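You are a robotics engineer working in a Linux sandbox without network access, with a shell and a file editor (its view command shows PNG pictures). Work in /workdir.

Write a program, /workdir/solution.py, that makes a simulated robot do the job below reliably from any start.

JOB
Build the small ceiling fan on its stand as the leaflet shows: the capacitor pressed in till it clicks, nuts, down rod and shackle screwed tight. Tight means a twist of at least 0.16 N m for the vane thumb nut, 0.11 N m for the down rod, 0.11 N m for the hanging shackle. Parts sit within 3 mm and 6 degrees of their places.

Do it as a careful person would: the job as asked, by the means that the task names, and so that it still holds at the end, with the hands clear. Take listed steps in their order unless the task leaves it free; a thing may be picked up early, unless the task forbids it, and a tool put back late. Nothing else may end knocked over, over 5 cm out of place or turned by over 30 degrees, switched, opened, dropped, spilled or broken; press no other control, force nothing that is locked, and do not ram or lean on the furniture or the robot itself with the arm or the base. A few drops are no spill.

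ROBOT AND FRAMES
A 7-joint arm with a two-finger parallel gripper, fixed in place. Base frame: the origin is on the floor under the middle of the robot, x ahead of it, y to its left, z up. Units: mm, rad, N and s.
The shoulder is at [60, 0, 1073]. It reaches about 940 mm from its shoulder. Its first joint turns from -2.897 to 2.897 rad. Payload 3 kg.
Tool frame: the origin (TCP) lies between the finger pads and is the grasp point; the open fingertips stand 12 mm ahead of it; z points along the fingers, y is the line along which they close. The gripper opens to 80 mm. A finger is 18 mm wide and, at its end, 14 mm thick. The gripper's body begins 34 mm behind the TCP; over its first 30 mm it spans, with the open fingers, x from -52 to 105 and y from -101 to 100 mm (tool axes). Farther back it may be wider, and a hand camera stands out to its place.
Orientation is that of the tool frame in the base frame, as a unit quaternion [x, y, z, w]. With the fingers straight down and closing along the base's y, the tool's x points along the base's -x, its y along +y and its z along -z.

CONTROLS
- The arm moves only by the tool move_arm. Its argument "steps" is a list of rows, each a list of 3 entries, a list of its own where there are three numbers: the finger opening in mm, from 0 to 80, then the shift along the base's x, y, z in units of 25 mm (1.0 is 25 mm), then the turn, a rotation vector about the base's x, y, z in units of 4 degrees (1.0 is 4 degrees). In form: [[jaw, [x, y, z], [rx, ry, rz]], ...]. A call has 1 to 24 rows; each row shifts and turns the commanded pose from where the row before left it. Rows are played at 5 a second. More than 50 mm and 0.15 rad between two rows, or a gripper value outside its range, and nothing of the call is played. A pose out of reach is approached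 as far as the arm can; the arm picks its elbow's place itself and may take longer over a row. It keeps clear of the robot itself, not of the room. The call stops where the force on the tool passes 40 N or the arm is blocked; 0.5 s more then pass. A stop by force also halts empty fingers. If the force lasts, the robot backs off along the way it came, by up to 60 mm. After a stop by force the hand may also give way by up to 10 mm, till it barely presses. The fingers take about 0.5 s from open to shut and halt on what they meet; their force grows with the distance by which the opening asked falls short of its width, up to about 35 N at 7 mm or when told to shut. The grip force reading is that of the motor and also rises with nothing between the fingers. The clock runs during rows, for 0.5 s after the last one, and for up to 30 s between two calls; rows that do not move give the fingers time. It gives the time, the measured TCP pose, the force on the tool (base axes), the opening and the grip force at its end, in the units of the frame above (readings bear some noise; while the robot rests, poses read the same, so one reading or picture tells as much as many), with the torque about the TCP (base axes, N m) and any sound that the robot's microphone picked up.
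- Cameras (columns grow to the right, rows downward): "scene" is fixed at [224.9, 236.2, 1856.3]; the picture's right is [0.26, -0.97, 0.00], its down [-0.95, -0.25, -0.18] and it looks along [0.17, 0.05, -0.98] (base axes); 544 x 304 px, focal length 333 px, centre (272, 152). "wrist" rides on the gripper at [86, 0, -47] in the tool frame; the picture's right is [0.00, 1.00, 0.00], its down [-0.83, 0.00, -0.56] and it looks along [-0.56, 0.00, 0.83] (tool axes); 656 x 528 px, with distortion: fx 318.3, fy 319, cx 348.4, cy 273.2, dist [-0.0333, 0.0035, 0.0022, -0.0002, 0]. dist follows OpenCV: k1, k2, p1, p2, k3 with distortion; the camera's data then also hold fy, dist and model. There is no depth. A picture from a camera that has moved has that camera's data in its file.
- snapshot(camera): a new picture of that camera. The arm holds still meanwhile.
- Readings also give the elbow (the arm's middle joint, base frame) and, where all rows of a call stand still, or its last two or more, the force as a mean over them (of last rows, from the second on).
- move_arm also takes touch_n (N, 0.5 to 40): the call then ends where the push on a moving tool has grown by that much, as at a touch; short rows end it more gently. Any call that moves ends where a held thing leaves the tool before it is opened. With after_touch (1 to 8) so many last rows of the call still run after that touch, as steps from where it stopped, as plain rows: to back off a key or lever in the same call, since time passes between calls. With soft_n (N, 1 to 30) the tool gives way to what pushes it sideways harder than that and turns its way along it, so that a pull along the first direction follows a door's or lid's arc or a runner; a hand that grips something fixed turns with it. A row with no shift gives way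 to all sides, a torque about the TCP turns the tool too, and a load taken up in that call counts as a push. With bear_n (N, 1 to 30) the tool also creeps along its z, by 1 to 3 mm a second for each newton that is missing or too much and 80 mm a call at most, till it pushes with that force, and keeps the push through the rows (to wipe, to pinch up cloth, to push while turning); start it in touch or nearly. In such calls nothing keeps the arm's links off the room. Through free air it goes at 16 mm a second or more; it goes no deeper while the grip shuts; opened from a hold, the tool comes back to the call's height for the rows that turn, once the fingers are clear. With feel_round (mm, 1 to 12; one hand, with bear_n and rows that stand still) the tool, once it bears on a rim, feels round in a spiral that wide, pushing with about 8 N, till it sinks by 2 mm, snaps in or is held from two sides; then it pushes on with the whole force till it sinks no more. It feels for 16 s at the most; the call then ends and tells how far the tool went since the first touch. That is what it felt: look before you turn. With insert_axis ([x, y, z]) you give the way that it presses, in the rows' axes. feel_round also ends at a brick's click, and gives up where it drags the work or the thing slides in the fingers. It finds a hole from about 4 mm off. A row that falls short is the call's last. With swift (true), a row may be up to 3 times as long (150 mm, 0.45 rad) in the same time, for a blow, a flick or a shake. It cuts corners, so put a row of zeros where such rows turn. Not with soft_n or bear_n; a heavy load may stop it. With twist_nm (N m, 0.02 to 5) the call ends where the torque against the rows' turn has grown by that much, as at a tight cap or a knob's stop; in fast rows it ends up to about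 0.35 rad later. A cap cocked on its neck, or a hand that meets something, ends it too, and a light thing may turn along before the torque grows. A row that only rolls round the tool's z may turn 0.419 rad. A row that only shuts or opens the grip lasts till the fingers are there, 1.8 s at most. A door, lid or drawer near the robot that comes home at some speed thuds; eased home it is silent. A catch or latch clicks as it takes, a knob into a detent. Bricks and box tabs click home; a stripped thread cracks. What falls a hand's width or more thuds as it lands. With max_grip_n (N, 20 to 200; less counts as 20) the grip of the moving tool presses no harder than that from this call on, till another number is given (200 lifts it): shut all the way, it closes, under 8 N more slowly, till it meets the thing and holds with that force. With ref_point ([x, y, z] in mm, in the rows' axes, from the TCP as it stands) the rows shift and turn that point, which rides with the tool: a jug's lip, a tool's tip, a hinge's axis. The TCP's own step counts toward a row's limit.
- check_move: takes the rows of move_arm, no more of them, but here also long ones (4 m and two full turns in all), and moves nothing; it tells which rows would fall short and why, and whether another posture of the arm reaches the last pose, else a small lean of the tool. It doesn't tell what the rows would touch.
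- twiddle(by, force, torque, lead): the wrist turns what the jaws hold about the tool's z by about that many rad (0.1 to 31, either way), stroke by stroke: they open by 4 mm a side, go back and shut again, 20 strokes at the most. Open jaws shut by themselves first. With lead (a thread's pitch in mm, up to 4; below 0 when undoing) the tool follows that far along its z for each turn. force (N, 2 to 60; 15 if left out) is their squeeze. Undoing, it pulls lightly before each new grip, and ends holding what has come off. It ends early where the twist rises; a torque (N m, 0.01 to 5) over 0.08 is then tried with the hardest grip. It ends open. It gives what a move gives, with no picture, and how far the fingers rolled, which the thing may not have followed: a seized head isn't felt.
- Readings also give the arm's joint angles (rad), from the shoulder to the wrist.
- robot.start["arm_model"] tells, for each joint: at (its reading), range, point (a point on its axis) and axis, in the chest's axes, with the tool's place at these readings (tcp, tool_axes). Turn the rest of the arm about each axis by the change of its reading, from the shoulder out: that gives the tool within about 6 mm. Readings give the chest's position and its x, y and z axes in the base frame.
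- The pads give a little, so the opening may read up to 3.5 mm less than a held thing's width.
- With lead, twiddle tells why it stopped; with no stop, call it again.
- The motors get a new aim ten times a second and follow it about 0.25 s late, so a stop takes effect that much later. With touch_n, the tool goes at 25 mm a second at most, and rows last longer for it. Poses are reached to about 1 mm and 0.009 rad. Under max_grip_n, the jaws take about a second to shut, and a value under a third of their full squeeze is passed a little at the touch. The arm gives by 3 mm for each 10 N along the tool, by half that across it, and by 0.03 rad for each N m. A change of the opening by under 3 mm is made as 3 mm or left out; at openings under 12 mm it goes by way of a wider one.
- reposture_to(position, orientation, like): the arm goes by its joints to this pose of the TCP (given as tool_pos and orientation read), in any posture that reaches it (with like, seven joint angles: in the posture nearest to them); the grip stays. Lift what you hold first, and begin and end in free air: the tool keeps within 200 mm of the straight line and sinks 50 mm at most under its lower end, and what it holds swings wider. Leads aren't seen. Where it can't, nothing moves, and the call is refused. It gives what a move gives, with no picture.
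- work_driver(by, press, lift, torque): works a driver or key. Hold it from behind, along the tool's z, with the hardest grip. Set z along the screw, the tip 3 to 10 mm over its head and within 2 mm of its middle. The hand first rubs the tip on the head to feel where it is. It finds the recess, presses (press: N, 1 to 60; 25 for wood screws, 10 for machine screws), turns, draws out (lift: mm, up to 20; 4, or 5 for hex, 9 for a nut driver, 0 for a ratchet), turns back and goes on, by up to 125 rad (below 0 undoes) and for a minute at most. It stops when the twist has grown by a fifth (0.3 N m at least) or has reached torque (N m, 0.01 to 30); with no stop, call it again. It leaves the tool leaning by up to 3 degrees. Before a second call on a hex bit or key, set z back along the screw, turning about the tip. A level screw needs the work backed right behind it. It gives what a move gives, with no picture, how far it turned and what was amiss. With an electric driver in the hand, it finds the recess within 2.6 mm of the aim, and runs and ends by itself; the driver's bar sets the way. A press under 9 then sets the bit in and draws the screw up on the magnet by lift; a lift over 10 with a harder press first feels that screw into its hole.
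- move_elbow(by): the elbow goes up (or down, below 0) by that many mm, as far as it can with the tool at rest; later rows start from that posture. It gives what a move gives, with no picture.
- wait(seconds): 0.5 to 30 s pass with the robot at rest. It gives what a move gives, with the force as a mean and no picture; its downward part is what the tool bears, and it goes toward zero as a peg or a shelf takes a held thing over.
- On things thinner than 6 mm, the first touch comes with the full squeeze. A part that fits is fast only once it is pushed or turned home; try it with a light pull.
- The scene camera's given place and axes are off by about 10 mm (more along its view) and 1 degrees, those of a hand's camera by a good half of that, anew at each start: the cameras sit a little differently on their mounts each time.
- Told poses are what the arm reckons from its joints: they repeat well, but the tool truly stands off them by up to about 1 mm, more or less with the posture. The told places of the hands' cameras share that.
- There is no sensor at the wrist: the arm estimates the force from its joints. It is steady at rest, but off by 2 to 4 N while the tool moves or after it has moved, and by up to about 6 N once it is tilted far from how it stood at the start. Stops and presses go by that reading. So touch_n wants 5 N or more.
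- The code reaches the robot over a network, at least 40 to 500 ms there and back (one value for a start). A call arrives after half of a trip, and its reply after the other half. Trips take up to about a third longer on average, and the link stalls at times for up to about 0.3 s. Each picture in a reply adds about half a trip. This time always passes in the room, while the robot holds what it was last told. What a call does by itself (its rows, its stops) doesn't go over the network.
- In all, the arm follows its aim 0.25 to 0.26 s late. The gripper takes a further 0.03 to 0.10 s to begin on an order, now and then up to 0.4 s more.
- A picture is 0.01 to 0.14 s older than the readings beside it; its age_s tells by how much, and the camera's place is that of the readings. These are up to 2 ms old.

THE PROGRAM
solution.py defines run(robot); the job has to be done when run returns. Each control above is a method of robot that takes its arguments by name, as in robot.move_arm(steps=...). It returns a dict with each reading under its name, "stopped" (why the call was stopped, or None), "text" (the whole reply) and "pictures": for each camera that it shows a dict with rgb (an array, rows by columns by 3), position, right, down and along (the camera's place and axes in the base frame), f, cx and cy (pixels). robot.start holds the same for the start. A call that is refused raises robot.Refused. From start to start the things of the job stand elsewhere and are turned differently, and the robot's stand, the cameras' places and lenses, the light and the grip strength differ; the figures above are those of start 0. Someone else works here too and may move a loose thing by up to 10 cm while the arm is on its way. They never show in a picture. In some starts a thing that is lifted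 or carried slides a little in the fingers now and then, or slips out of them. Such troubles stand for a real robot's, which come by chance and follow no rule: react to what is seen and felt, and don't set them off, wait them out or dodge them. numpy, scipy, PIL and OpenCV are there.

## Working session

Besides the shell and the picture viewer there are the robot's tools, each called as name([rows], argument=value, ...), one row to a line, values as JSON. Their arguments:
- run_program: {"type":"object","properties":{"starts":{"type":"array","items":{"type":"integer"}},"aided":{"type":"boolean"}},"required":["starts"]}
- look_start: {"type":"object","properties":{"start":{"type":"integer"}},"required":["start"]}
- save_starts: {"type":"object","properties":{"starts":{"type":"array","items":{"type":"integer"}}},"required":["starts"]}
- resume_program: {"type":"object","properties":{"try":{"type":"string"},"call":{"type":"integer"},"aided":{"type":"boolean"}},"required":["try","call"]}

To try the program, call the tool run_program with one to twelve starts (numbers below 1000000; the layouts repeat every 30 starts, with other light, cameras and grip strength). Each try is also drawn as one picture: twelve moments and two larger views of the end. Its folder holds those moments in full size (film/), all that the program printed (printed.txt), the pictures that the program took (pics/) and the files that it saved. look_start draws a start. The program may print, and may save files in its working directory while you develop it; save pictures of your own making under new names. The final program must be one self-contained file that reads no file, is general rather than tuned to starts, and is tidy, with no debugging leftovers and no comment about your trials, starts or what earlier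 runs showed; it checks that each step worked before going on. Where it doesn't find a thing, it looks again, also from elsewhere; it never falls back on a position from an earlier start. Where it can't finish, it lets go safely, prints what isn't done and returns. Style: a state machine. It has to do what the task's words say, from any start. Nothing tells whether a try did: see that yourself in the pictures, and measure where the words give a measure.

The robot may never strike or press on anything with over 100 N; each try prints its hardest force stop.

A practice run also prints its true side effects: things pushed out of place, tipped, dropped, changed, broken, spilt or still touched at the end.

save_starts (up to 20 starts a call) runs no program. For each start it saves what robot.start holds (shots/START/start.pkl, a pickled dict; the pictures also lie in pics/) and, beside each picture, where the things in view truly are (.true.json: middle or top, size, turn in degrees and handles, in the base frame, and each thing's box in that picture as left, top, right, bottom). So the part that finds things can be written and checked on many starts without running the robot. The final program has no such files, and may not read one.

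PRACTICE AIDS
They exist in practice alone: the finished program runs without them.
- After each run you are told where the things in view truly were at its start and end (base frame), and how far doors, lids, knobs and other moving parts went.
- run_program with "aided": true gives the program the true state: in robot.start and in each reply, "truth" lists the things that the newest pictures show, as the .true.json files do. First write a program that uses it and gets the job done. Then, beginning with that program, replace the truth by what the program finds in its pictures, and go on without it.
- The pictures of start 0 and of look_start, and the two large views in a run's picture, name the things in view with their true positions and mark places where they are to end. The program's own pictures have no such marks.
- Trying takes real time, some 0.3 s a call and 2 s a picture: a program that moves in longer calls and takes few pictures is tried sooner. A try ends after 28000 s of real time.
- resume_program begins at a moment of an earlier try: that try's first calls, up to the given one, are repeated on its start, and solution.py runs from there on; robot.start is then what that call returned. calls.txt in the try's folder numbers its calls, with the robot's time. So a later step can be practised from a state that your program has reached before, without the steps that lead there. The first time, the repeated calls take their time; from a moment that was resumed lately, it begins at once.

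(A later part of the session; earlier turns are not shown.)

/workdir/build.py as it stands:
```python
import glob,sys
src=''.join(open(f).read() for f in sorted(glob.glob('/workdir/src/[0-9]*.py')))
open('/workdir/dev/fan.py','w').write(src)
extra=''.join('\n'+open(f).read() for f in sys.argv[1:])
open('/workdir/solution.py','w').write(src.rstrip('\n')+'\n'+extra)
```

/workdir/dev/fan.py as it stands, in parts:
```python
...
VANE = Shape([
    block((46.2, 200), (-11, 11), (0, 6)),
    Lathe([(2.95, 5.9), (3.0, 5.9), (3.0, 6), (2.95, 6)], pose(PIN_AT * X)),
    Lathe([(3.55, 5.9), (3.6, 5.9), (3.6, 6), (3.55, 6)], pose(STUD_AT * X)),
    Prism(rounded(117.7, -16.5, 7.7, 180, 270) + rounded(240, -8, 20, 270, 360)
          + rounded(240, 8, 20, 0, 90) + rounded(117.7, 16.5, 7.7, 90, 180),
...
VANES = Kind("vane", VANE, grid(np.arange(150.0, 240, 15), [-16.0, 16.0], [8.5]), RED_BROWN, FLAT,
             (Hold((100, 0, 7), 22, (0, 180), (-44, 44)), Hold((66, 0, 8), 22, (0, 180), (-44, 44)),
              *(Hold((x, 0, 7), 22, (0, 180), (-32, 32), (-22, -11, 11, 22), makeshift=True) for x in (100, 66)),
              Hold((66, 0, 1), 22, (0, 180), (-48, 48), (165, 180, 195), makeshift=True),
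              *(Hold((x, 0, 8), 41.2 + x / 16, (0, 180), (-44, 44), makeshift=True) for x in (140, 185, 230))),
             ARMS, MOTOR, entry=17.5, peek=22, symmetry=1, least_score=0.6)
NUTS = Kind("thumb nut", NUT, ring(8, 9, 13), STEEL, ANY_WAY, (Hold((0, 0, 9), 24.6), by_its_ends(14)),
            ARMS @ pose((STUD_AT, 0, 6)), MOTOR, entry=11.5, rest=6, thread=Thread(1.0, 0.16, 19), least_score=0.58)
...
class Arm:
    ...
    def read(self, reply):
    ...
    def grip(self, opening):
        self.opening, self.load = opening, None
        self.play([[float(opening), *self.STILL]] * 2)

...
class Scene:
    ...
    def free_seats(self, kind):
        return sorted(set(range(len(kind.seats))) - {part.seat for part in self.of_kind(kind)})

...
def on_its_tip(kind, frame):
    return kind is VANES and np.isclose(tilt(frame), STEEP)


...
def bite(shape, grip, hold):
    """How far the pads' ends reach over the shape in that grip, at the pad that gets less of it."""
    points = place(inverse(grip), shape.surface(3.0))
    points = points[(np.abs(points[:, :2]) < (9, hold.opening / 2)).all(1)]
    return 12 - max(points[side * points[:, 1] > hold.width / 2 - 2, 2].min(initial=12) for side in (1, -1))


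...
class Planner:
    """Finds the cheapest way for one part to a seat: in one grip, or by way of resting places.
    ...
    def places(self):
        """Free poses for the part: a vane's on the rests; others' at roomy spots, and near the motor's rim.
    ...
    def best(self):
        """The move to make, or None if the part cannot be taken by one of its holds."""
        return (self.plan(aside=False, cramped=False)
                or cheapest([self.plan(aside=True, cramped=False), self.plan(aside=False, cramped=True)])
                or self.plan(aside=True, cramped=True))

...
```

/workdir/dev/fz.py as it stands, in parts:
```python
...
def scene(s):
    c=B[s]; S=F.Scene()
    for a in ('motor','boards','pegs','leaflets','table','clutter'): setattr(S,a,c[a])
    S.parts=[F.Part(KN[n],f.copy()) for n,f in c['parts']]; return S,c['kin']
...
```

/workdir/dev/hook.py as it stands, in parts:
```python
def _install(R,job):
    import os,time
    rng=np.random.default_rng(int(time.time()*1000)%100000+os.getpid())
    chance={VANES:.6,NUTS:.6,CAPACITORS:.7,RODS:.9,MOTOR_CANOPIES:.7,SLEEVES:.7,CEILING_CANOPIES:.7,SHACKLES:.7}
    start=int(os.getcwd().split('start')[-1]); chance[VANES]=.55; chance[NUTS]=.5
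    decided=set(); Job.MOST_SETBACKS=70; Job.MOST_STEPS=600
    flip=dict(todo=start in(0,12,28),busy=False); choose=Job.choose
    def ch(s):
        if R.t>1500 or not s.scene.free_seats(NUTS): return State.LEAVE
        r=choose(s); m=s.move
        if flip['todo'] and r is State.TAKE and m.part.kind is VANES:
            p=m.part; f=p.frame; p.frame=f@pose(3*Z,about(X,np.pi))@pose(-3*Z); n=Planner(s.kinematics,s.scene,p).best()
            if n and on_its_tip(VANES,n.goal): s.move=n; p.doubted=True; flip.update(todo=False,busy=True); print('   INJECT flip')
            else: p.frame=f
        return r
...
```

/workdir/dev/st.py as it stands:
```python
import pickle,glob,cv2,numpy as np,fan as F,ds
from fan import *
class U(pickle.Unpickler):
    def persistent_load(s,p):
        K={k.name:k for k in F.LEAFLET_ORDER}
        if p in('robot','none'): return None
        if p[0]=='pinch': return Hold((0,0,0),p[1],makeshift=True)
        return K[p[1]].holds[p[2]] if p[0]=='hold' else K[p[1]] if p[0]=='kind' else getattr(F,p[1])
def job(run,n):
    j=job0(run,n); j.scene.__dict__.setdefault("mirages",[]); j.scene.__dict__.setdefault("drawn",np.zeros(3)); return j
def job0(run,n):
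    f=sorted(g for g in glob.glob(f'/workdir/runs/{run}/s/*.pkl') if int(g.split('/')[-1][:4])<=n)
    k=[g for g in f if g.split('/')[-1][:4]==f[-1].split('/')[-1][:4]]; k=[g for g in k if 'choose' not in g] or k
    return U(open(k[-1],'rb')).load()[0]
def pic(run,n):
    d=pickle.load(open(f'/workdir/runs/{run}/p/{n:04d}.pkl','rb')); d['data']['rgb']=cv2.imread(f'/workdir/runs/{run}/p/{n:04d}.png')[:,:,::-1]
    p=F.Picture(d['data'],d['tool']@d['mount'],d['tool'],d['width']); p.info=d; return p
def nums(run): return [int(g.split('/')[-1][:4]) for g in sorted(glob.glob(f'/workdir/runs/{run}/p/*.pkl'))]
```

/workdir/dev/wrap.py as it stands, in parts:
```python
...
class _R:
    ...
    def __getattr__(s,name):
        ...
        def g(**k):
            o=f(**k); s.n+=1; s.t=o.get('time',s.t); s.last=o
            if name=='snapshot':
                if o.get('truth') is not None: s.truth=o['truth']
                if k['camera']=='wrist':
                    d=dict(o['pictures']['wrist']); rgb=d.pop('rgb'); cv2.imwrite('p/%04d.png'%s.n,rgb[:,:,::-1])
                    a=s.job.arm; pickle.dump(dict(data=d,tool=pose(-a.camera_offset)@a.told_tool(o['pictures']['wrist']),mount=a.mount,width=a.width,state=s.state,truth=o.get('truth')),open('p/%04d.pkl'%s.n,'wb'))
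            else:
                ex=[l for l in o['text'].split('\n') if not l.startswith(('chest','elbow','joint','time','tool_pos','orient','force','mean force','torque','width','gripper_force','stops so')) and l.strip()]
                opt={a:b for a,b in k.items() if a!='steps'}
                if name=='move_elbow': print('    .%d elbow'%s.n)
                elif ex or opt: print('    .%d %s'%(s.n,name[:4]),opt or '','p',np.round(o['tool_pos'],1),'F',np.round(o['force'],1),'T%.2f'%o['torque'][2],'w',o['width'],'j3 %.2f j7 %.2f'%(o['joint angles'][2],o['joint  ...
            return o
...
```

```bash
cd /workdir; cat src/70_scene.py
```

```text
# --------------------------------------------------------------- what is known of the table

@dataclasses.dataclass(eq=False)
class Part:
    """A part and its pose. `seat` is the number of the seat that it has been put on.

    It is `fast` once it has clicked or come tight there, and `done` once it has been seen in place.
    It is `inspected` once it has been measured from close by where it now lies, and `doubted` if it
    then did not show under the hand. `lettering` sums the signs that a capacitor's z points to its top.
    `rests` are the poses in which it has been set aside.
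    """

    kind: Kind
    frame: np.ndarray
    seat: int = None
    fast: bool = False
    done: bool = False
    inspected: bool = False
    doubted: bool = False
    lettering: float = 0.0
    tightenings: int = 0
    rests: tuple = ()

    @property
    def middle(self):
        return place(self.frame, self.kind.shape.middle)


def cloud(bodies):
    return [place(frame, shape.surface(1.4)) for shape, frame in bodies]


def spun(shape, frame, axis, angle):
    """The pose turned about one of its own axes, through the shape's middle."""
    return frame @ pose(shape.middle, about(axis, angle)) @ pose(-shape.middle)


def lettering(frame, picture):
    """How much more of the capacitor's print shows just over its middle than just under it."""
    angles, levels = circle(96), np.arange(4, 32.1, 0.5)
    points = place(frame, 9.85 * heading(angles)[:, None] + np.outer(levels, Z))
    brightness = np.log(picture.sample(picture.rgb, picture.pixels(points))[..., :2].sum(2) + 8)
    facing = np.sum(heading(angles) @ frame[:3, :3].T * unit(picture.eye - points[:, 28]), 1) > 0.3
    ink = np.clip(np.median(brightness, 1, keepdims=True) - brightness - 0.12, 0, 0.5)[facing].sum(0)
    return ink[np.abs(levels - 22.25) < 3.75].sum() - ink[np.abs(levels - 13.75) < 3.75].sum()


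class Scene:
    """The motor, the boards, the leaflet and the parts, as last seen.

    `mirages` looked like parts from afar but not from close by. `failed` are grips that did not work.
    `drawn` is how far the stand has been drawn away from its working place, to free a part.
    """

    def __init__(self):
        self.motor, self.drawn, self.white = None, np.zeros(3), np.zeros(3)
        self.boards, self.pegs, self.leaflets, self.parts = [], [], [], []
        self.lost_at, self.mirages, self.failed = [], [], []
        self.table, self.clutter = np.zeros((0, 3)), np.zeros((0, 3))

    def of_kind(self, kind):
        return [part for part in self.parts if part.kind is kind]

    def bodies(self, *but):
        """The motor and the parts: all that can hide a part."""
        return [(MOTOR, self.motor)] + [(part.kind.shape, part.frame) for part in self.parts if part not in but]

    def missing(self):
        return [kind for kind in EASIEST_SEEN_FIRST if len(self.of_kind(kind)) < len(kind.seats)]

    def loose(self):
        return [part for part in self.parts if part.seat is None]

    def free_seats(self, kind):
        return sorted(set(range(len(kind.seats))) - {part.seat for part in self.of_kind(kind)})

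    def heights(self, *but, wary=False, vanes=False, motor=True):
        """The height map. A wary one reckons with each missing part standing anywhere.

        With `vanes`, it is as it will be when all the vanes are on.
        """
        fixtures = [(shape, frame) for shape, frames in
                    ((BOARD, self.boards), (BOARD_RESTS, self.boards[:1]), (BOARD_PEG, self.pegs),
                     (LEAFLET, self.leaflets), (VANE, self.motor @ ARMS if vanes else ())) for frame in frames]
        heights = HeightMap([self.clutter, *cloud(fixtures + self.bodies(*but)[0 if motor else 1:])])
        for kind in self.missing() if wary else ():
            heights.tops = np.maximum(heights.tops, np.float32(VANE_RESTS + 2 * kind.shape.middle[2]))
        return heights

    def fallen(self, part):
        """Whether it is a vane that lies off its board."""
        return part.kind is VANES and length(part.middle - self.boards[0][:3, 3]) > 150

    def covered(self, part):
        """Whether another loose part lies over it."""
        others = HeightMap(cloud((other.kind.shape, other.frame) for other in self.loose() if other is not part))
        points = place(part.frame, part.kind.shape.surface(4.0))
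        return np.sum(others.under(points) > points[:, 2] + 10) > 20

    def seat(self, kind, number):
        return self.motor @ kind.seats[number]

    def move_motor(self, frame):
        for part in self.parts:
            if part.seat is not None:
                part.frame = frame @ inverse(self.motor) @ part.frame
        self.motor = frame

    def shifted(self, shift):
        """The scene as it would be with the stand drawn by that much."""
        scene = copy.copy(self)
        scene.parts = [part if part.seat is None else copy.copy(part) for part in self.parts]
        scene.drawn = self.drawn + shift
        scene.move_motor(pose(shift) @ self.motor)
        return scene

    def floor(self, kind=None, upper=False):
        """The heights at which a part of that kind lies: table, boards, stand and motor; if `upper`, also the vanes."""
        boards = [(BOARD, raised(board, (kind is VANES) * (VANE_RESTS - BOARD_TOP))) for board in self.boards]
        vanes = [(VANE, part.frame) for part in self.of_kind(VANES) if upper and part.seat is not None]
        return HeightMap(cloud(boards + vanes + [(MOTOR_AND_FEET, self.motor)]))

    def mark_pegs(self):
        """The vanes lie along their board's x. The other board has a peg under the rod and one at the next corner."""
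        along = sum((vane.frame[:3, 0] for vane in self.of_kind(VANES)), np.zeros(3))
        self.boards[0] = max(self.boards[0] @ turns(4), key=lambda board: board[:3, 0] @ along)
        corners = self.boards[1] @ turns(4) @ pose((85, 85, 0))
        under_rod = [k for k in range(4) for rod in self.of_kind(RODS) if length((corners[k] - rod.frame)[:3, 3]) < 10]
        self.pegs = list(corners[[under_rod[0], under_rod[0] - 1]] if under_rod else corners)

    def coloured(self, limits, tints):
        tints = tints - self.white
        return ((tints > limits[0]) & (tints < limits[1])).all(-1)

    def looks_like(self, kind, frame, pictures):
        """Whether the kind's colour shows there. A standing rod mirrors the table, whatever its colour."""
        core = place(frame, kind.core)
        return (kind is RODS and frame[2, 2] > 0.9) or any(
            np.mean(self.coloured(kind.tints, picture.tints(core)) & picture.shows(core)) > 0.3 for picture in pictures)

    def taken(self, kind, frame, *but):
        """Whether a known part or a mirage already fills that place. A vane can only be mistaken for a vane."""
        own, known = place(frame, kind.shape.surface(4.0))[::3], self.of_kind(kind) if kind is VANES else self.parts
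        for part in known + [mirage for mirage in self.mirages if mirage.kind is kind and not but]:
            if part not in but and length(part.middle - place(frame, kind.shape.middle)) < 150:
                close = length(own[:, None] - place(part.frame, part.kind.shape.surface(4.0))[::3]) < 4
                if max(close.any(0).mean(), close.any(1).mean()) > 0.3:
                    return True
        return False

    def likely_spots(self, kind, spots, pictures):
        """The spots on the floors that are free of loose parts and near something of the kind's colour."""
        known, found = HeightMap(cloud((part.kind.shape, part.frame) for part in self.loose())), []
        for lowest, floor in ((0, self.floor(kind)), (MOTOR_TOP + 1, self.floor(upper=True))):
            level = spots + np.outer(floor.under(spots) - spots[:, 2], Z)
            probes = level + min(kind.shape.middle[2], 25 if kind.shape.radius > 40 else 12) * Z
            likely = np.zeros(floor.SIZE, np.uint8)
            for picture in pictures:
                coloured = self.coloured(kind.tints, picture.tints(probes)) | (kind is RODS)
                likely[floor.cells(probes[coloured & picture.shows(probes)])] = 1
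            likely = cv2.dilate(likely, None, iterations=6)[floor.cells(spots)] > 0
            found.append(level[likely & (level[:, 2] > lowest) & (known.gap(level[:, None], 6) >= 0)])
        return np.vstack(found)

    def lying(self, kind, spots, pictures):
        """Fits of unknown parts of a kind that lie on a floor."""
        shape = kind.shape
        for rough in search(shape, kind.attitudes, self.likely_spots(kind, spots, pictures), pictures, 3,
                            20 if kind is NUTS else 8, apart=min(shape.radius, 35), screens=self.bodies()):
            if kind in self.missing() and not self.taken(kind, rough):
                yield self.fit_near(kind, place(rough, shape.middle), 6, pictures)
        if kind is VANES and kind in self.missing():
            yield from self.fallen_vanes(spots[::2], pictures)

    def fallen_vanes(self, spots, pictures):
        """Fits of vanes that lie across other things: at any height and slant where two pictures show their colour."""
        known, middles = HeightMap(cloud(self.bodies()[1:]), 0.0), []
        for level in np.arange(TABLE + 8, MOTOR_TOP + 35, 12):
            probes = spots * (1, 1, 0) + level * Z
            votes = sum(self.coloured(VANES.tints, view.tints(probes)) & view.shows(probes) for view in pictures)
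            likely = HeightMap([probes[(votes > 1) & (np.abs(known.under(probes) - level) > 20)]])
            middles.append(probes[likely.gap(probes[:, None], 12) < 1])
        for rough in search(VANE, SLANTED, np.vstack(middles), pictures, 5, 6, apart=35, resting=False):
            yield best_fit(VANE, spun(VANE, rough, X, np.array([0, -30, 30, 180]) * DEG), pictures,
                           screens=self.bodies(), reaches=(10, 8, 5, 3, 2))

    def find(self, kind, spots, pictures):
        """Add the parts of a kind that are not yet known and show plainly over the spots.

        Gives those that need a closer look, the likeliest first: faint ones, and all once a part has been lost.
        """
        faint = []
        for frame, score in self.lying(kind, spots, pictures):
            if kind in self.missing() and not self.lost_at and self.believable(kind, frame, score - 0.1, pictures):
                self.parts.append(Part(kind, frame))
            elif self.believable(kind, frame, score + 0.1, pictures):
                faint.append((frame, score))
        return [Part(kind, frame) for frame, _ in sorted(faint, key=lambda fit: -fit[1])]

    def measure(self, part, pictures):
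        """The part's pose near the known one, and its score."""
        kind, screens = part.kind, self.bodies(part)
        fits = [refine(kind.shape, part.frame, pictures, screens=screens, reaches=reaches)
                for reaches in ((3, 2), (8, 5, 3, 2))]
        floor = self.floor(kind, part.middle[2] > MOTOR_TOP)
        return self.settled(kind, *max(fits, key=lambda fit: fit[1]), pictures, screens, floor)

    def confirm(self, part, pictures):
        """Measure a part again. Tells whether it still shows about where it was."""
        frame, score = self.measure(part, pictures)
        found = self.believable(part.kind, frame, score, pictures, part)
        part.frame = frame if found else part.frame
        return found

    @staticmethod
    def outline(part, eye):
        return place(part.frame, part.kind.shape.edges(place(inverse(part.frame), eye))[0][::3])

    def in_view(self, part, pictures, *but, share=0.7):
        """The pictures that can show that share of the part's outline."""
        return [picture for picture in pictures
                if picture.shows(self.outline(part, picture.eye), self.bodies(part, *but)).mean() > share]

    def glimpse(self, part, picture):
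        """The part's pose and score by one picture, taking its height and tilt as known."""
        return refine(part.kind.shape, part.frame, [picture], ABOUT_THERE, self.bodies(part))

    def forget(self, part):
        self.parts.remove(part)
        self.lost_at.append(part.middle)

    def review(self, pictures, centre, radius):
        """Measure the loose parts near a point again; forget those that the pictures should show and do not."""
        for part in self.loose():
            showing = self.in_view(part, pictures) if length((part.middle - centre)[:2]) < radius else []
            if len(showing) == 1 and self.glimpse(part, showing[0])[1] < 0.7 * part.kind.least_score:
                self.forget(part)
            elif len(showing) > 1 and not part.inspected and not self.confirm(part, showing):
                self.forget(part)

    def supported(self, kind, frame, *but):
        """Whether a part in that pose lies on something, and not in it."""
        points = place(frame, kind.shape.surface(4.0))
        floor = self.floor(upper=points[:, 2].mean() > MOTOR_TOP)
        floor.tops = cv2.erode(floor.tops, None, iterations=2)
        return floor.gap(points, 0) > -4.5 and self.heights(*but).gap(points, 4) < 4.5

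    def believable(self, kind, frame, score, pictures, *but):
        if score < kind.least_score or self.taken(kind, frame, *but):
            return False
        showing = self.in_view(Part(kind, frame), pictures, *but, share=0.35)
        return (len(showing) >= min(len(pictures), 2) and self.looks_like(kind, frame, showing)
                and (kind is VANES or self.supported(kind, frame, *but)))

    def fit_near(self, kind, middle, half, pictures, *but):
        """The best pose of a part of that kind, lying in any way, with its middle about there."""
        shape, screens, floor = kind.shape, self.bodies(*but), self.floor(kind, middle[2] > MOTOR_TOP)
        levels = np.unique(floor.under(patch(middle, 12, 12, [0])).round())
        frames = search(shape, kind.attitudes, patch(middle, half, 2, levels), pictures, 1.5, 3)
        frame, score = best_fit(shape, frames, pictures, screens=screens, reaches=(4, 3, 2))
        if score < 0.8 * kind.least_score:
            return frame, score
        rival = spun(shape, frame, X, np.pi) if kind.round else spun(shape, frame, Z, np.pi / 2)
        frame, score = best_fit(shape, [frame, rival], pictures, screens=screens, reaches=(4, 3, 2))
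        return self.settled(kind, frame, score, pictures, screens, floor)

    @staticmethod
    def settled(kind, frame, score, pictures, screens, floor):
        """The pose squared up and set down on the floor, if that fits the pictures about as well."""
        shape = kind.shape
        quarters = turn(swing(frame[2, :3], np.round(frame[2, :3]))).T if not kind.round else None
        axes = frame[:3, :3] @ quarters if not kind.round else stood(unit(frame[:3, 2] * (
            (0, 0, 1) if abs(frame[2, 2]) > 0.7 else (1, 1, 0))))
        square = pose(place(frame, shape.middle), axes) @ pose(-shape.middle)
        gap = floor.gap(place(square, shape.surface(4.0)), 0)
        if abs(gap) < 4.5 and length(swing(axes[:, 2], frame[:3, 2])) < 9 * DEG:
            square, square_score = refine(shape, raised(square, -gap), pictures, STANDING, screens)
            if square_score > score - 0.07:
                return square, square_score
        return frame, score
```

```bash
cd /workdir/dev; export OMP_NUM_THREADS=1; (python fz.py 0 > /tmp/a0.txt 2>&1 &  python fz.py 1 > /tmp/a1.txt 2>&1; wait); cat /tmp/a0.txt /tmp/a1.txt | sort -n | cut -c1-200
```

```text
0 None 16s shift 0 | mot>(774,-30,774 t0) 4/4 | thu 13/44 | cap>(586,183,758 t90) 26/26 | cap 46/44 | sha 46/56
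1 None 9s shift 0 | cap>(692,-108,750 t90) 10/10 | cap 46/44 | sha 34/56
2 None 11s shift 0 | thu>(621,428,819 t0) 4/4 | vanH1 0/0 | thu 0/0 | mot>(497,246,774 t0) 12/12 | thu 32/32 | cap>(341,640,758 t90) 10/10 | cap>(516,354,830 t0) 46/44
3 None 14s shift 0 | cap>(484,-340,758 t90) 6/6 | cap 46/44 | shaH3>(613,-486,773 t0) 31/54
4 None 9s shift 0 | sle>(301,582,763 t0) 0/0 | cap>(195,689,758 t90) 6/6 | cap>(588,397,830 t0) 34/56 | cei 16/36 | sha 38/52
5 None 12s shift 25 | dow>(359,439,825 t0) 20/20 | cap>(656,204,758 t90) 2/2 | cap 50/40 | sha 42/48
6 None 14s shift 0 | mot>(830,-13,774 t0) 8/8 | thu 28/28 | cap>(371,666,758 t90) 2/2 | cap>(597,415,830 t0) 34/56 | sha>(763,169,761 t90) 2/2 | sha 42/48
7 None 5s shift 0 | capH1>(291,671,758 t90) 15/0 | cap 46/44 | sha 46/44
8 None 9s shift 0 | dow>(674,95,833 t0) 12/12 | cei>(373,523,772 t0) 12/40 | cap>(147,480,758 t90) 26/26 | cap 46/44 | sha 42/48
9 None 13s shift 38 | thu 12/56 | cap>(609,275,758 t90) 2/2 | cap>(578,464,830 t0) 38/52 | shaH3>(766,216,773 t0) 31/43
10 None 7s shift 0 | cap>(514,323,830 t0) 34/56 | sle 34/56 | sha 42/48
11 None 10s shift 38 | thu>(595,443,819 t0) 24/24 | cap>(603,202,758 t90) 22/22 | cap 50/40 | sha 50/40
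12 None 8s shift 0 | thu 18/36 | cap>(533,131,758 t90) 18/18 | cap>(528,339,830 t0) 34/56 | shaH2>(656,148,761 t90) 4/26 | sha 42/48
13 None 6s shift 0 | cap>(660,83,758 t90) 14/14 | cap 50/40 | cei 12/40 | sha 38/52
14 None 6s shift 38 | cap>(703,157,750 t90) 2/2 | cap 46/44 | sha>(653,157,753 t90) 1/14 | sha 42/48
15 None 10s shift 0 | thu 16/16 | thu 38/20 | mot>(507,224,774 t0) 16/16 | cei>(343,630,772 t0) 19/36 | cap>(657,79,758 t90) 22/22 | cap 34/56 | sha 42/48
16 None 8s shift 38 | cap>(630,228,758 t90) 2/2 | cap>(616,427,830 t0) 34/56 | sha>(754,244,761 t90) 2/2 | sha 42/48
17 None 9s shift 0 | thu>(600,341,819 t0) 4/4 | vanH1 16/16 | cap>(505,255,830 t0) 34/56 | sle 18/40 | cei 11/40 | sha>(778,-12,761 t90) 6/6 | sha 34/56
18 None 7s shift 0 | thu>(591,325,761 t90) 18/18 | thu 46/44 | cap 38/52 | shaH2>(494,-309,761 t90) 16/14 | sha 42/48
19 None 6s shift 0 | thu 44/4 | cap>(353,670,758 t90) 2/2 | cap>(606,348,830 t0) 34/56 | sha 46/44
20 None 5s shift 0 | cap>(218,490,758 t90) 14/14 | cap 34/56 | sle 34/56 | cei 16/36 | sha 42/48
21 None 9s shift 38 | thu 24/24 | mot>(590,317,774 t0) 12/12 | cap>(746,272,758 t90) 6/6 | cap>(597,443,830 t0) 34/56 | sha 42/48
22 None 11s shift 0 | cap 54/36 | cei 16/40 | shaH3>(657,147,761 t90) 28/35 | sha 50/40
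23 None 15s shift 0 | thu>(497,440,819 t0) 16/16 | thu>(402,527,819 t0) 20/20 | vanH1 8/8 | dow>(649,457,825 t0) 0/0 | capH1>(774,32,750 t90) 0/0 | cap 38/52 | shaH2>(674,165,761 t90) 22/22 | sha 42/4
24 None 9s shift 0 | dow>(828,-146,825 t0) 12/12 | thu 19/36 | cap>(312,438,758 t90) 10/10 | cap>(598,333,830 t0) 34/56 | sha>(781,60,761 t90) 6/6 | sha 38/52
25 None 5s shift 0 | thu 31/16 | cap>(532,60,758 t90) 42/42 | cap 42/48 | sha 34/56
26 None 7s shift 38 | mot>(814,-9,774 t0) 4/4 | thu 32/32 | cap>(639,166,758 t90) 22/22 | cap 50/40 | sha 42/48
27 None 5s shift 0 | cap>(776,-102,750 t90) 6/6 | cap 46/44 | sha 50/40
28 None 6s shift 38 | cap>(323,544,758 t90) 10/10 | cap>(644,434,830 t0) 34/56 | sha 34/56
29 None 7s shift 0 | cap 48/44 | sle 37/56 | sha 38/56
```

```bash
cd /workdir/dev; python - <<'E'
s=open('hook.py').read()
s=s.replace("chance[VANES]=.55; chance[NUTS]=.5","chance[VANES]=0 if start in(0,12,4) else .6; chance[NUTS]=0")
s=s.replace("start in(0,12,28),busy","start in(0,12,4),busy")
s=s.replace("if R.t>1500 or not s.scene.free_seats(NUTS)","if R.t>1300 or not s.scene.free_seats(VANES)")
s=s.replace("n=Planner(s.kinematics,s.scene,p).best()\n","P=Planner(s.kinematics,s.scene,p); P.places=P.places[[on_its_tip(VANES,q) for q in P.places]]; n=P.best() if len(P.places) else None\n")
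open('hook.py','w').write(s)
E
sed -n 5,16p hook.py; cd ..; python build.py dev/wrap.py; sed -i "s/elif ex or opt: print/elif ex or opt or s.state in('draw_stand','set_aside'): print/" dev/wrap.py; python build.py dev/wrap.py
```

```text
    start=int(os.getcwd().split('start')[-1]); chance[VANES]=0 if start in(0,12,4) else .6; chance[NUTS]=0
    decided=set(); Job.MOST_SETBACKS=70; Job.MOST_STEPS=600
    flip=dict(todo=start in(0,12,4),busy=False); choose=Job.choose
    def ch(s):
        if R.t>1300 or not s.scene.free_seats(VANES): return State.LEAVE
        r=choose(s); m=s.move
        if flip['todo'] and r is State.TAKE and m.part.kind is VANES:
            p=m.part; f=p.frame; p.frame=f@pose(3*Z,about(X,np.pi))@pose(-3*Z); P=Planner(s.kinematics,s.scene,p); P.places=P.places[[on_its_tip(VANES,q) for q in P.places]]; n=P.best() if len(P.places) else None
            if n and on_its_tip(VANES,n.goal): s.move=n; p.doubted=True; flip.update(todo=False,busy=True); print('   INJECT flip')
            else: p.frame=f
        return r
    Job.choose=ch
```

run_program(starts=[0,12,4,28,16,14], aided=true)

```text
start 0: the program ran to its end; ended at 370 s after 146 calls; force stops 0; side effects: none; picture: runs/028_start0/film.png
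truly, at the start (base frame, mm): fan motor middle [448.0, 420.0, 785.0], turned -45.0 degrees; fan vane middle [110.0, 645.0, 766.0], turned 45.0 degrees; fan vane middle [170.0, 585.0, 766.0], turned 45.0 degrees; fan vane middle [230.0, 524.0, 766.0], turned 45.0 degrees; motor canopy middle [688.0, 211.0, 782.0], turned -137.0 degrees; rod sleeve middle [453.0, 109.0, 763.0], turned -55.0 degrees; ceiling canopy middle [583.0, -10.0, 772.0], turned 120.0 degrees; vane thumb nut middle [622.0, 105.0, 755.0], turned 60.0 degrees; vane thumb nut middle [508.0, 176.0, 755.0], turned -45.0 degrees; vane thumb nut middle [631.0, 289.0, 751.0], turned -168.0 degrees; capacitor middle [486.0, 80.0, 758.0], turned 50.0 degrees; down rod middle [724.0, 130.0, 832.0], turned -45.0 degrees; hanging shackle middle [756.0, 95.0, 759.0], turned -23.0 degrees
truly, at the end (base frame, mm): fan motor middle [448.0, 420.0, 785.0], turned -45.0 degrees; fan vane middle [434.0, 594.0, 818.0], turned 105.0 degrees; fan vane middle [366.0, 337.0, 818.0], turned -135.0 degrees; fan vane middle [621.0, 405.0, 818.0], turned -15.0 degrees; motor canopy middle [688.0, 211.0, 782.0], turned -137.0 degrees; rod sleeve middle [453.0, 109.0, 763.0], turned -55.0 degrees; ceiling canopy middle [583.0, -10.0, 772.0], turned 120.0 degrees; vane thumb nut middle [622.0, 105.0, 755.0], turned 60.0 degrees; vane thumb nut middle [508.0, 176.0, 755.0], turned -45.0 degrees; vane thumb nut middle [631.0, 289.0, 751.0], turned -168.0 degrees; capacitor middle [486.0, 80.0, 758.0], turned 50.0 degrees; down rod middle [724.0, 130.0, 832.0], turned -45.0 degrees; hanging shackle middle [756.0, 95.0, 759.0], turned -23.0 degrees
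END setbacks 0 calls 146 cpu 66 MB 357 done 3

start 12: the program ran to its end; ended at 395 s after 153 calls; force stops 0; side effects: none; picture: runs/028_start12/film.png
truly, at the start (base frame, mm): fan motor middle [483.0, 384.0, 785.0], turned -45.0 degrees; fan vane middle [122.0, 610.0, 766.0], turned 45.0 degrees; fan vane middle [181.0, 550.0, 766.0], turned 45.0 degrees; fan vane middle [241.0, 489.0, 766.0], turned 45.0 degrees; motor canopy middle [701.0, 161.0, 782.0], turned 90.0 degrees; rod sleeve middle [587.0, 71.0, 763.0], turned -22.0 degrees; ceiling canopy middle [639.0, -4.0, 772.0], turned -45.0 degrees; vane thumb nut middle [494.0, 136.0, 751.0], turned 142.0 degrees; vane thumb nut middle [475.0, 73.0, 751.0], turned -88.0 degrees; vane thumb nut middle [612.0, 223.0, 755.0], turned 20.0 degrees; capacitor middle [519.0, 59.0, 758.0], turned 77.0 degrees; down rod middle [759.0, 95.0, 832.0], turned -45.0 degrees; hanging shackle middle [823.0, 95.0, 758.0], turned 176.0 degrees; parts board middle [639.0, 95.0, 750.0], turned -45.0 degrees
truly, at the end (base frame, mm): fan motor middle [483.0, 384.0, 785.0], turned -45.0 degrees; fan vane middle [469.0, 558.0, 818.0], turned 105.0 degrees; fan vane middle [401.0, 302.0, 818.0], turned -135.0 degrees; fan vane middle [657.0, 370.0, 818.0], turned -15.0 degrees; motor canopy middle [701.0, 161.0, 782.0], turned 90.0 degrees; rod sleeve middle [587.0, 71.0, 763.0], turned -22.0 degrees; ceiling canopy middle [639.0, -4.0, 772.0], turned -45.0 degrees; vane thumb nut middle [494.0, 136.0, 751.0], turned 142.0 degrees; vane thumb nut middle [475.0, 73.0, 751.0], turned -88.0 degrees; vane thumb nut middle [612.0, 223.0, 755.0], turned 20.0 degrees; capacitor middle [519.0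, 59.0, 758.0], turned 77.0 degrees; down rod middle [759.0, 95.0, 832.0], turned -45.0 degrees; hanging shackle middle [823.0, 95.0, 758.0], turned 176.0 degrees
truly, parts that move: cream welcome box right inner wall turns from 90 (shut) to 0 (open) degrees: 0 at the start, 0 to 0 on the way, 0 at the end; cream welcome box right wall top turns from 90 (shut) to 0 (open) degrees: 0 at the start, 0 to 0 on the way, 0 at the end
END setbacks 0 calls 153 cpu 71 MB 335 done 3

start 4: the program ran to its end; ended at 344 s after 138 calls; force stops 0; side effects: none; picture: runs/028_start4/film.png
truly, at the start (base frame, mm): fan motor middle [542.0, 442.0, 785.0], turned -43.0 degrees; fan vane middle [155.0, 628.0, 766.0], turned 45.0 degrees; fan vane middle [215.0, 568.0, 766.0], turned 45.0 degrees; fan vane middle [276.0, 508.0, 766.0], turned 45.0 degrees; motor canopy middle [717.0, 212.0, 782.0], turned -134.0 degrees; rod sleeve middle [651.0, 164.0, 763.0], turned 124.0 degrees; ceiling canopy middle [714.0, -51.0, 767.0], turned -17.0 degrees; vane thumb nut middle [564.0, 103.0, 755.0], turned -66.0 degrees; vane thumb nut middle [766.0, 74.0, 755.0], turned 63.0 degrees; vane thumb nut middle [682.0, 283.0, 755.0], turned 67.0 degrees; capacitor middle [680.0, 127.0, 758.0], turned -47.0 degrees; down rod middle [795.0, 130.0, 832.0], turned -45.0 degrees; hanging shackle middle [601.0, 45.0, 761.0], turned -97.0 degrees; parts board middle [213.0, 566.0, 750.0], turned -45.0 degrees
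truly, at the end (base frame, mm): fan motor middle [542.0, 442.0, 785.0], turned -43.0 degrees; fan vane middle [524.0, 615.0, 818.0], turned 106.0 degrees; fan vane middle [461.0, 357.0, 818.0], turned -134.0 degrees; fan vane middle [716.0, 433.0, 818.0], turned -13.0 degrees; motor canopy middle [717.0, 212.0, 782.0], turned -134.0 degrees; rod sleeve middle [651.0, 164.0, 763.0], turned 124.0 degrees; ceiling canopy middle [714.0, -51.0, 767.0], turned -17.0 degrees; vane thumb nut middle [564.0, 103.0, 755.0], turned -66.0 degrees; vane thumb nut middle [766.0, 74.0, 755.0], turned 63.0 degrees; vane thumb nut middle [682.0, 283.0, 755.0], turned 67.0 degrees; capacitor middle [680.0, 127.0, 758.0], turned -47.0 degrees; down rod middle [795.0, 130.0, 832.0], turned -45.0 degrees; hanging shackle middle [601.0, 45.0, 761.0], turned -97.0 degrees
END setbacks 0 calls 138 cpu 60 MB 334 done 3

start 28: the program ran to its end; ended at 1352 s after 526 calls; force stops 0; side effects: none; picture: runs/028_start28/film.png
truly, at the start (base frame, mm): fan motor middle [615.0, 512.0, 785.0], turned -43.0 degrees; fan vane middle [276.0, 750.0, 766.0], turned 42.0 degrees; fan vane middle [333.0, 687.0, 766.0], turned 42.0 degrees; fan vane middle [390.0, 624.0, 766.0], turned 42.0 degrees; motor canopy middle [800.0, 261.0, 782.0], turned 56.0 degrees; rod sleeve middle [719.0, 189.0, 763.0], turned 156.0 degrees; ceiling canopy middle [754.0, 56.0, 772.0], turned 96.0 degrees; vane thumb nut middle [588.0, 169.0, 749.0], turned 126.0 degrees; vane thumb nut middle [676.0, 240.0, 755.0], turned 151.0 degrees; vane thumb nut middle [742.0, 336.0, 755.0], turned 34.0 degrees; capacitor middle [637.0, 180.0, 758.0], turned 113.0 degrees; down rod middle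 [866.0, 201.0, 832.0], turned -45.0 degrees; hanging shackle middle [838.0, 124.0, 761.0], turned -162.0 degrees; parts board middle [745.0, 201.0, 750.0], turned -45.0 degrees
truly, at the end (base frame, mm): fan motor middle [598.0, 479.0, 785.0], turned -41.0 degrees; fan vane middle [461.0, 725.0, 754.0], turned 85.0 degrees; fan vane middle [522.0, 392.0, 818.0], turned -131.0 degrees; fan vane middle [772.0, 477.0, 818.0], turned -11.0 degrees; motor canopy middle [800.0, 261.0, 782.0], turned 56.0 degrees; rod sleeve middle [719.0, 189.0, 763.0], turned 156.0 degrees; ceiling canopy middle [754.0, 56.0, 772.0], turned 96.0 degrees; vane thumb nut middle [588.0, 169.0, 749.0], turned 126.0 degrees; vane thumb nut middle [676.0, 240.0, 755.0], turned 151.0 degrees; vane thumb nut middle [742.0, 336.0, 755.0], turned 34.0 degrees; capacitor middle [637.0, 180.0, 758.0], turned 113.0 degrees; down rod middle [866.0, 201.0, 832.0], turned -45.0 degrees; hanging shackle middle [838.0, 124.0, 761.0], turned -162.0 degrees
END setbacks 9 calls 526 cpu 214 MB 392 done 2

start 16: the simulator could not run this start; take another

start 14: the program ran to its end; ended at 1498 s after 454 calls; force stops 0; side effects: none; picture: runs/028_start14/film.png
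truly, at the start (base frame, mm): fan motor middle [377.0, 632.0, 785.0], turned -45.0 degrees; fan vane middle [28.0, 842.0, 766.0], turned 45.0 degrees; fan vane middle [87.0, 782.0, 766.0], turned 45.0 degrees; fan vane middle [147.0, 721.0, 766.0], turned 45.0 degrees; motor canopy middle [570.0, 417.0, 782.0], turned 138.0 degrees; rod sleeve middle [468.0, 325.0, 763.0], turned 134.0 degrees; ceiling canopy middle [517.0, 194.0, 772.0], turned 5.0 degrees; vane thumb nut middle [600.0, 310.0, 755.0], turned 110.0 degrees; vane thumb nut middle [412.0, 351.0, 755.0], turned -19.0 degrees; vane thumb nut middle [472.0, 408.0, 755.0], turned -71.0 degrees; capacitor middle [524.0, 325.0, 758.0], turned 154.0 degrees; down rod middle [653.0, 342.0, 832.0], turned -45.0 degrees; hanging shackle middle [697.0, 377.0, 758.0], turned -47.0 degrees
truly, at the end (base frame, mm): fan motor middle [385.0, 593.0, 785.0], turned -44.0 degrees; fan vane middle [34.0, 852.0, 773.0], turned 48.0 degrees; fan vane middle [304.0, 510.0, 818.0], turned -134.0 degrees; fan vane middle [559.0, 583.0, 818.0], turned -14.0 degrees; motor canopy middle [570.0, 417.0, 782.0], turned 138.0 degrees; rod sleeve middle [468.0, 325.0, 763.0], turned 134.0 degrees; ceiling canopy middle [517.0, 194.0, 772.0], turned 5.0 degrees; vane thumb nut middle [600.0, 310.0, 755.0], turned 110.0 degrees; vane thumb nut middle [412.0, 351.0, 755.0], turned -19.0 degrees; vane thumb nut middle [472.0, 408.0, 755.0], turned -71.0 degrees; capacitor middle [524.0, 325.0, 758.0], turned 154.0 degrees; down rod middle [653.0, 342.0, 832.0], turned -45.0 degrees; hanging shackle middle [697.0, 377.0, 758.0], turned -47.0 degrees
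truly, parts that move: cream welcome box right inner wall turns from 90 (shut) to 0 (open) degrees: 0 at the start, 0 to 0 on the way, 0 at the end; cream welcome box right front ear turns from 90 (shut) to 0 (open) degrees: -0 at the start, -0 to -0 on the way, -0 at the end
END setbacks 3 calls 454 cpu 446 MB 376 done 2
```

```bash
cd /workdir/runs; for s in 0 12 4; do echo == $s; grep -v "^    \(seen\|grip\|on fan\)" 028_start$s/log.txt | grep -A14 "INJECT flip" | cut -c1-150| head -30; done; for s in 28 14; do echo == $s; grep -v "^    " 028_start$s/log.txt | grep -v "RECOVER\|REGAIN\|slipped\|CHECK" | cut -c1-130; done
```

```text
== 0
== 12
== 4
== 28
0 t=0 cpu=0 FIND_FAN 
23 t=56 cpu=8 SURVEY 
37 t=120 cpu=35 DRAW_STAND 
53 t=163 cpu=38 INSPECT vane [389. 624. 766.] t0
60 t=181 cpu=40 TAKE vane [389. 624. 766.] t0 H0 lean 12/12 cost 5.2 seat 2 let 0
69 t=197 cpu=40 FIT vane [389. 624. 766.] t0
   INJECT vane at 0.63 [640. 559. 854.]
82 t=230 cpu=41 SEEK 
97 t=282 cpu=59 INSPECT vane [648. 553. 820.] t6
105 t=300 cpu=60 TAKE vane [648. 553. 820.] t6 H1 lean 7/8 cost 5.1 seat 2 let 0
111 t=313 cpu=60 FIT vane [648. 553. 820.] t6
126 t=339 cpu=61 INSPECT vane [332. 687. 766.] t0
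134 t=358 cpu=63 TAKE vane [332. 687. 766.] t0 H0 lean 0/0 cost 2.5 seat 0 let 0
143 t=373 cpu=63 FIT vane [332. 687. 766.] t0
   INJECT vane at 0.48 [389. 610. 823.]
156 t=408 cpu=64 SEEK 
171 t=460 cpu=80 INSPECT vane [395. 616. 756.] t16
178 t=475 cpu=81 TAKE vane [395. 616. 756.] t16 H0 lean 20/12 cost 4.4 seat 0 let 0
187 t=488 cpu=81 FIT vane [395. 616. 756.] t16
   INJECT vane at 0.50 [436. 511. 842.]
202 t=526 cpu=82 SEEK 
217 t=576 cpu=98 INSPECT vane [436. 501. 779.] t21
224 t=591 cpu=100 TAKE vane [436. 501. 779.] t21 H0 lean 3/20 cost 3.2 seat 0 let 0
234 t=607 cpu=100 FIT vane [436. 501. 779.] t21
   INJECT vane at 0.09 [436. 501. 806.]
247 t=641 cpu=101 SEEK 
262 t=692 cpu=125 INSPECT vane [428. 505. 745.] t0
269 t=715 cpu=126 TAKE vane [428. 505. 746.] t0 H0 lean 16/16 cost 9.0 seat 0 let 0
278 t=731 cpu=127 FIT vane [427. 504. 746.] t0
   INJECT vane at 0.59 [460. 455. 850.]
291 t=766 cpu=128 SEEK 
306 t=816 cpu=143 INSPECT vane [454. 448. 780.] t21
313 t=832 cpu=144 TAKE vane [453. 448. 780.] t21 H0 lean 6/16 cost 3.7 seat 0 let 0
323 t=849 cpu=144 FIT vane [453. 448. 780.] t21
340 t=881 cpu=146 INSPECT vane [275. 751. 766.] t0
348 t=902 cpu=147 TAKE vane [275. 751. 766.] t0 H0 lean 4/4 cost 2.6 seat 1 let 0
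357 t=917 cpu=147 FIT vane [276. 751. 766.] t0
   INJECT vane at 0.69 [468. 707. 831.]
370 t=950 cpu=148 SEEK 
385 t=1005 cpu=167 INSPECT vane [475. 705. 753.] t0
393 t=1024 cpu=169 TAKE vane [475. 705. 754.] t0 H6 lean 24/24 cost 27.7 seat None let 0
402 t=1038 cpu=169 SET_ASIDE vane [475. 705. 754.] t0
   INJECT vane at 0.71 [325. 741. 786.]
415 t=1072 cpu=170 SEEK 
431 t=1125 cpu=188 INSPECT vane [307. 744. 755.] t8
438 t=1140 cpu=190 TAKE vane [307. 745. 755.] t8 H2 lean 9/9 cost 24.6 seat None let 0
447 t=1156 cpu=190 SET_ASIDE vane [307. 745. 755.] t8
   INJECT vane at 0.34 [307. 745. 783.]
460 t=1188 cpu=191 SEEK 
476 t=1242 cpu=209 INSPECT vane [307. 746. 755.] t9
483 t=1257 cpu=210 TAKE vane [307. 746. 755.] t9 H2 lean 12/16 cost 22.5 seat None let 0
492 t=1273 cpu=211 SET_ASIDE vane [307. 746. 755.] t9
496 t=1281 cpu=211 INSPECT vane [276. 751. 765.] t0
503 t=1298 cpu=213 TAKE vane [276. 752. 766.] t0 H1 lean 0/0 cost 4.6 seat 1 let 0
512 t=1314 cpu=213 FIT vane [276. 752. 766.] t0
   INJECT vane at 0.60 [451. 728. 830.]
525 t=1346 cpu=214 LEAVE 
not done: 1 x vane
not done: 3 x thumb nut
not done: 1 x capacitor
not done: 1 x down rod
not done: 1 x motor canopy
not done: 1 x sleeve
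not done: 1 x ceiling canopy
not done: 1 x shackle
END setbacks 9 calls 526 cpu 214 MB 392 done 2
== 14
0 t=0 cpu=0 FIND_FAN 
26 t=62 cpu=9 SURVEY 
57 t=175 cpu=45 DRAW_STAND 
73 t=217 cpu=48 INSPECT vane [148. 723. 766.] t0
80 t=236 cpu=50 TAKE vane [148. 722. 766.] t0 H0 lean 4/4 cost 1.6 seat 2 let 0
89 t=253 cpu=50 FIT vane [147. 722. 766.] t0
105 t=280 cpu=51 INSPECT vane [ 88. 783. 766.] t0
113 t=302 cpu=53 TAKE vane [ 88. 783. 766.] t0 H0 lean 4/4 cost 1.0 seat 0 let 0
122 t=318 cpu=53 FIT vane [ 88. 783. 766.] t0
140 t=358 cpu=54 INSPECT vane [ 28. 843. 766.] t0
149 t=381 cpu=55 TAKE vane [ 28. 843. 766.] t0 H0 lean 16/16 cost 3.1 seat 1 let 0
!! the fingers did not get hold of the vane
159 t=398 cpu=55 INSPECT vane [ 28. 844. 766.] t0
161 t=402 cpu=55 SEEK 
177 t=453 cpu=70 INSPECT vane [ 30. 843. 766.] t0
185 t=473 cpu=72 TAKE vane [ 30. 843. 766.] t0 H0 lean 12/12 cost 2.9 seat 1 let 0
!! the fingers did not get hold of the vane
196 t=492 cpu=72 INSPECT vane [ 30. 842. 766.] t0
198 t=496 cpu=72 SEEK 
!! seek: a pose is out of reach
311 t=927 cpu=229 SEEK 
   UNKNOWN fan vane [34.0, 852.0, 773.0] 90
453 t=1480 cpu=446 LEAVE 
not done: 1 x vane
not done: 3 x thumb nut
not done: 1 x capacitor
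not done: 1 x down rod
not done: 1 x motor canopy
not done: 1 x sleeve
not done: 1 x ceiling canopy
not done: 1 x shackle
END setbacks 3 calls 454 cpu 446 MB 376 done 2
```

```bash
cd /workdir/runs; sed -n '/^57 t/,/^198 t/p' 028_start14/log.txt | cut -c1-170; cd ../dev; cat > t66.py <<'E'
from st import *
np.set_printoptions(precision=2,suppress=True,linewidth=200)
run='028_start14'
for n in (80,113,149,185):
    j=job(run,n); m=j.move
    print(n,'frame',m.part.frame[:3,3],'tcp in part',m.grip[:3,3],'axis',m.grip[:3,2],'bite %.1f'%bite(VANE,m.grip,m.hold),'tool',m.tool[:3,3])
ims=[]
for n in [n for n in nums(run) if 149<n<200]:
    p=pic(run,n); print(n,p.info['state'],[ (t['centre'],t['yaw'],t['tilt'],t['foot_top_z']) for t in p.info['truth'] if t['name']=='fan vane' and t['centre'][0]<60])
E
OMP_NUM_THREADS=1 python t66.py
```

```text
57 t=175 cpu=45 DRAW_STAND 
    .58 move  p [404.2 658.5 847.5] F [ 0.7 -0.7  2.2] T0.10 w 22.3 j3 -0.03 j7 0.03 
    .59 move {'touch_n': 8} p [404.4 658.8 828.4] F [ 1.  -1.2  2. ] T-0.08 w 22.3 j3 -0.02 j7 0.03 
    .60 move  p [403.5 659.2 828.6] F [-1.  -0.7  1.1] T-0.02 w 11.0 j3 -0.02 j7 0.03 
    .61 move  p [409.7 619.8 828.8] F [-4.8 12.1  1.3] T-0.09 w 11.0 j3 -0.02 j7 -0.01 
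    .62 move  p [409.7 619.8 828.8] F [ -7.2 -10.3   4.5] T-0.07 w 11.0 j3 -0.02 j7 -0.01 
    .63 move  p [409.7 619.9 828.9] F [ 0.9 -2.   0.6] T-0.19 w 22.1 j3 -0.02 j7 -0.01 
    .64 move  p [412.4 621.4 858. ] F [ 0.3 -0.8  1.2] T0.04 w 22.1 j3 -0.02 j7 0.00 
    .65 move  p [ 382.   571.8 1061.4] F [ 1.5 -1.   1.1] T0.01 w 22.1 j3 0.01 j7 -0.01 
    .67 move  p [ 361.8  647.3 1061. ] F [ 1.6 -0.7  0.4] T-0.11 w 22.1 j3 -0.18 j7 1.56 
    .69 move  p [ 388.2  635.  1063.4] F [ 0.9 -0.3  0.5] T0.07 w 22.1 j3 0.12 j7 -0.68 
    .70 move  p [ 397.   626.1 1065.2] F [ 0.1 -1.3  0.4] T-0.05 w 22.1 j3 0.37 j7 -2.66 
    .72 move  p [ 458.2  592.5 1061.2] F [ 1.9 -0.6 -0.9] T0.06 w 22.1 j3 0.21 j7 -1.58 
73 t=217 cpu=48 INSPECT vane [148. 723. 766.] t0
80 t=236 cpu=50 TAKE vane [148. 722. 766.] t0 H0 lean 4/4 cost 1.6 seat 2 let 0
    seen take [-0.42 -0.55  0.  ] [ 0.  -0.  -0.1] score 0.84
    .83 move {'touch_n': 8} p [110.3 684.8 776.1] F [ 2.4 -1.   2.5] T-0.13 w 31.2 j3 0.00 j7 0.66 
89 t=253 cpu=50 FIT vane [147. 722. 766.] t0
    grip: part moved in hand [-0.65 -0.26 -0.86] [-0.1 -0.8  0.5] score 0.53
    seen fit [-0.94 -0.01 -0.  ] [ 0.   0.  -0.1] score 0.51
    .98 move {'touch_n': 6} p [506.9 596.6 827.9] F [-0.1 -1.5 -0.6] T-0.02 w 21.1 j3 -0.23 j7 1.00 stopped in row 18: touch
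100 t=271 cpu=50 CHECK vane [559. 583. 818.] t0
    seen check [-0.05 -0.62  0.  ] [ 0. -0. -0.] score 0.67
    on fan [ 0.18  0.6  -0.17] tilt 0.6
105 t=280 cpu=51 INSPECT vane [ 88. 783. 766.] t0
113 t=302 cpu=53 TAKE vane [ 88. 783. 766.] t0 H0 lean 4/4 cost 1.0 seat 0 let 0
    seen take [-0.38 -0.26  0.  ] [ 0. -0.  0.] score 0.84
    .116 move {'touch_n': 8} p [ 49.5 744.5 775.7] F [ 0.6 -1.2  1.6] T-0.14 w 31.0 j3 -0.05 j7 0.83 
122 t=318 cpu=53 FIT vane [ 88. 783. 766.] t0
    grip: part moved in hand [-0.43 -0.03 -0.58] [ 0.  -0.2 -0.2] score 0.55
    seen fit [-0.23  0.71  0.  ] [0. 0. 0.] score 0.67
    .131 move {'touch_n': 6} p [341.2 549.2 843.9] F [ 0.5 -1.   1.2] T-0.03 w 21.1 j3 0.54 j7 -2.58 stopped in row 6: touch
    .132 move {'bear_n': 8, 'feel_round': 4, 'insert_axis': [0, 0, -1]} p [340.7 548.9 826.6] F [ 0.3 -1.5  2.6] T0.06 w 21.1 j3 0.53 j7 -2.58 the tool went since the fir
134 t=341 cpu=53 CHECK vane [304. 510. 819.] t1
    seen check [-0.36  0.86  0.  ] [ 0.  0. -0.] score 0.72
    on fan [-0.04  0.6  -0.45] tilt 0.1
140 t=358 cpu=54 INSPECT vane [ 28. 843. 766.] t0
149 t=381 cpu=55 TAKE vane [ 28. 843. 766.] t0 H0 lean 16/16 cost 3.1 seat 1 let 0
    seen take [0.3  0.08 0.  ] [ 0.  -0.  -0.1] score 0.83
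    .153 move {'touch_n': 8} p [-11.8 804.6 779.3] F [-0.8 -1.9  7.2] T0.04 w 31.2 j3 -0.03 j7 1.09 
!! the fingers did not get hold of the vane
159 t=398 cpu=55 INSPECT vane [ 28. 844. 766.] t0
161 t=402 cpu=55 SEEK 
    .166 elbow
177 t=453 cpu=70 INSPECT vane [ 30. 843. 766.] t0
185 t=473 cpu=72 TAKE vane [ 30. 843. 766.] t0 H0 lean 12/12 cost 2.9 seat 1 let 0
    seen take [ 0.03 -0.55  0.  ] [ 0. -0. -0.] score 0.85
    .189 move {'touch_n': 8} p [ -6.1 801.1 774.8] F [-0.3  0.3 -0.4] T0.00 w 31.0 j3 -0.40 j7 0.76 
!! the fingers did not get hold of the vane
196 t=492 cpu=72 INSPECT vane [ 30. 842. 766.] t0
198 t=496 cpu=72 SEEK 
80 frame [ 39.49 614.36 759.5 ] tcp in part [100.63   0.    15.98] axis [-0.07  0.   -1.  ] bite 2.5 tool [110.81 685.34 775.48]
113 frame [-20.44 674.97 759.5 ] tcp in part [99.37  0.   15.98] axis [ 0.07  0.   -1.  ] bite 2.6 tool [ 50.08 744.98 775.48]
149 frame [-80.19 735.29 759.5 ] tcp in part [97.52  0.   15.65] axis [ 0.28  0.   -0.96] bite 4.2 tool [-11.1  804.12 775.15]
185 frame [-70.58 727.5  759.5 ] tcp in part [98.13  0.   15.8 ] axis [ 0.21  0.   -0.98] bite 3.7 tool [ -5.96 801.36 775.3 ]
152 take [([28.0, 842.0, 766.0], 45.0, 0, [760.0, 772.0])]
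161 inspect [([30.0, 842.0, 766.0], 49.0, 0, [760.0, 772.0])]
163 seek [([30.0, 842.0, 766.0], 49.0, 0, [760.0, 772.0])]
167 seek [([30.0, 842.0, 766.0], 49.0, 0, [760.0, 772.0])]
169 seek [([30.0, 842.0, 766.0], 49.0, 0, [760.0, 772.0])]
171 seek [([30.0, 842.0, 766.0], 49.0, 0, [760.0, 772.0])]
174 seek [([30.0, 842.0, 766.0], 49.0, 0, [760.0, 772.0])]
177 seek [([30.0, 842.0, 766.0], 49.0, 0, [760.0, 772.0])]
179 inspect [([30.0, 842.0, 766.0], 49.0, 0, [760.0, 772.0])]
182 inspect [([30.0, 842.0, 766.0], 49.0, 0, [760.0, 772.0])]
185 inspect [([30.0, 842.0, 766.0], 49.0, 0, [760.0, 772.0])]
188 take [([30.0, 842.0, 766.0], 49.0, 0, [760.0, 772.0])]
198 inspect [([34.0, 852.0, 773.0], 48.0, 90, [742.0, 805.0])]
```

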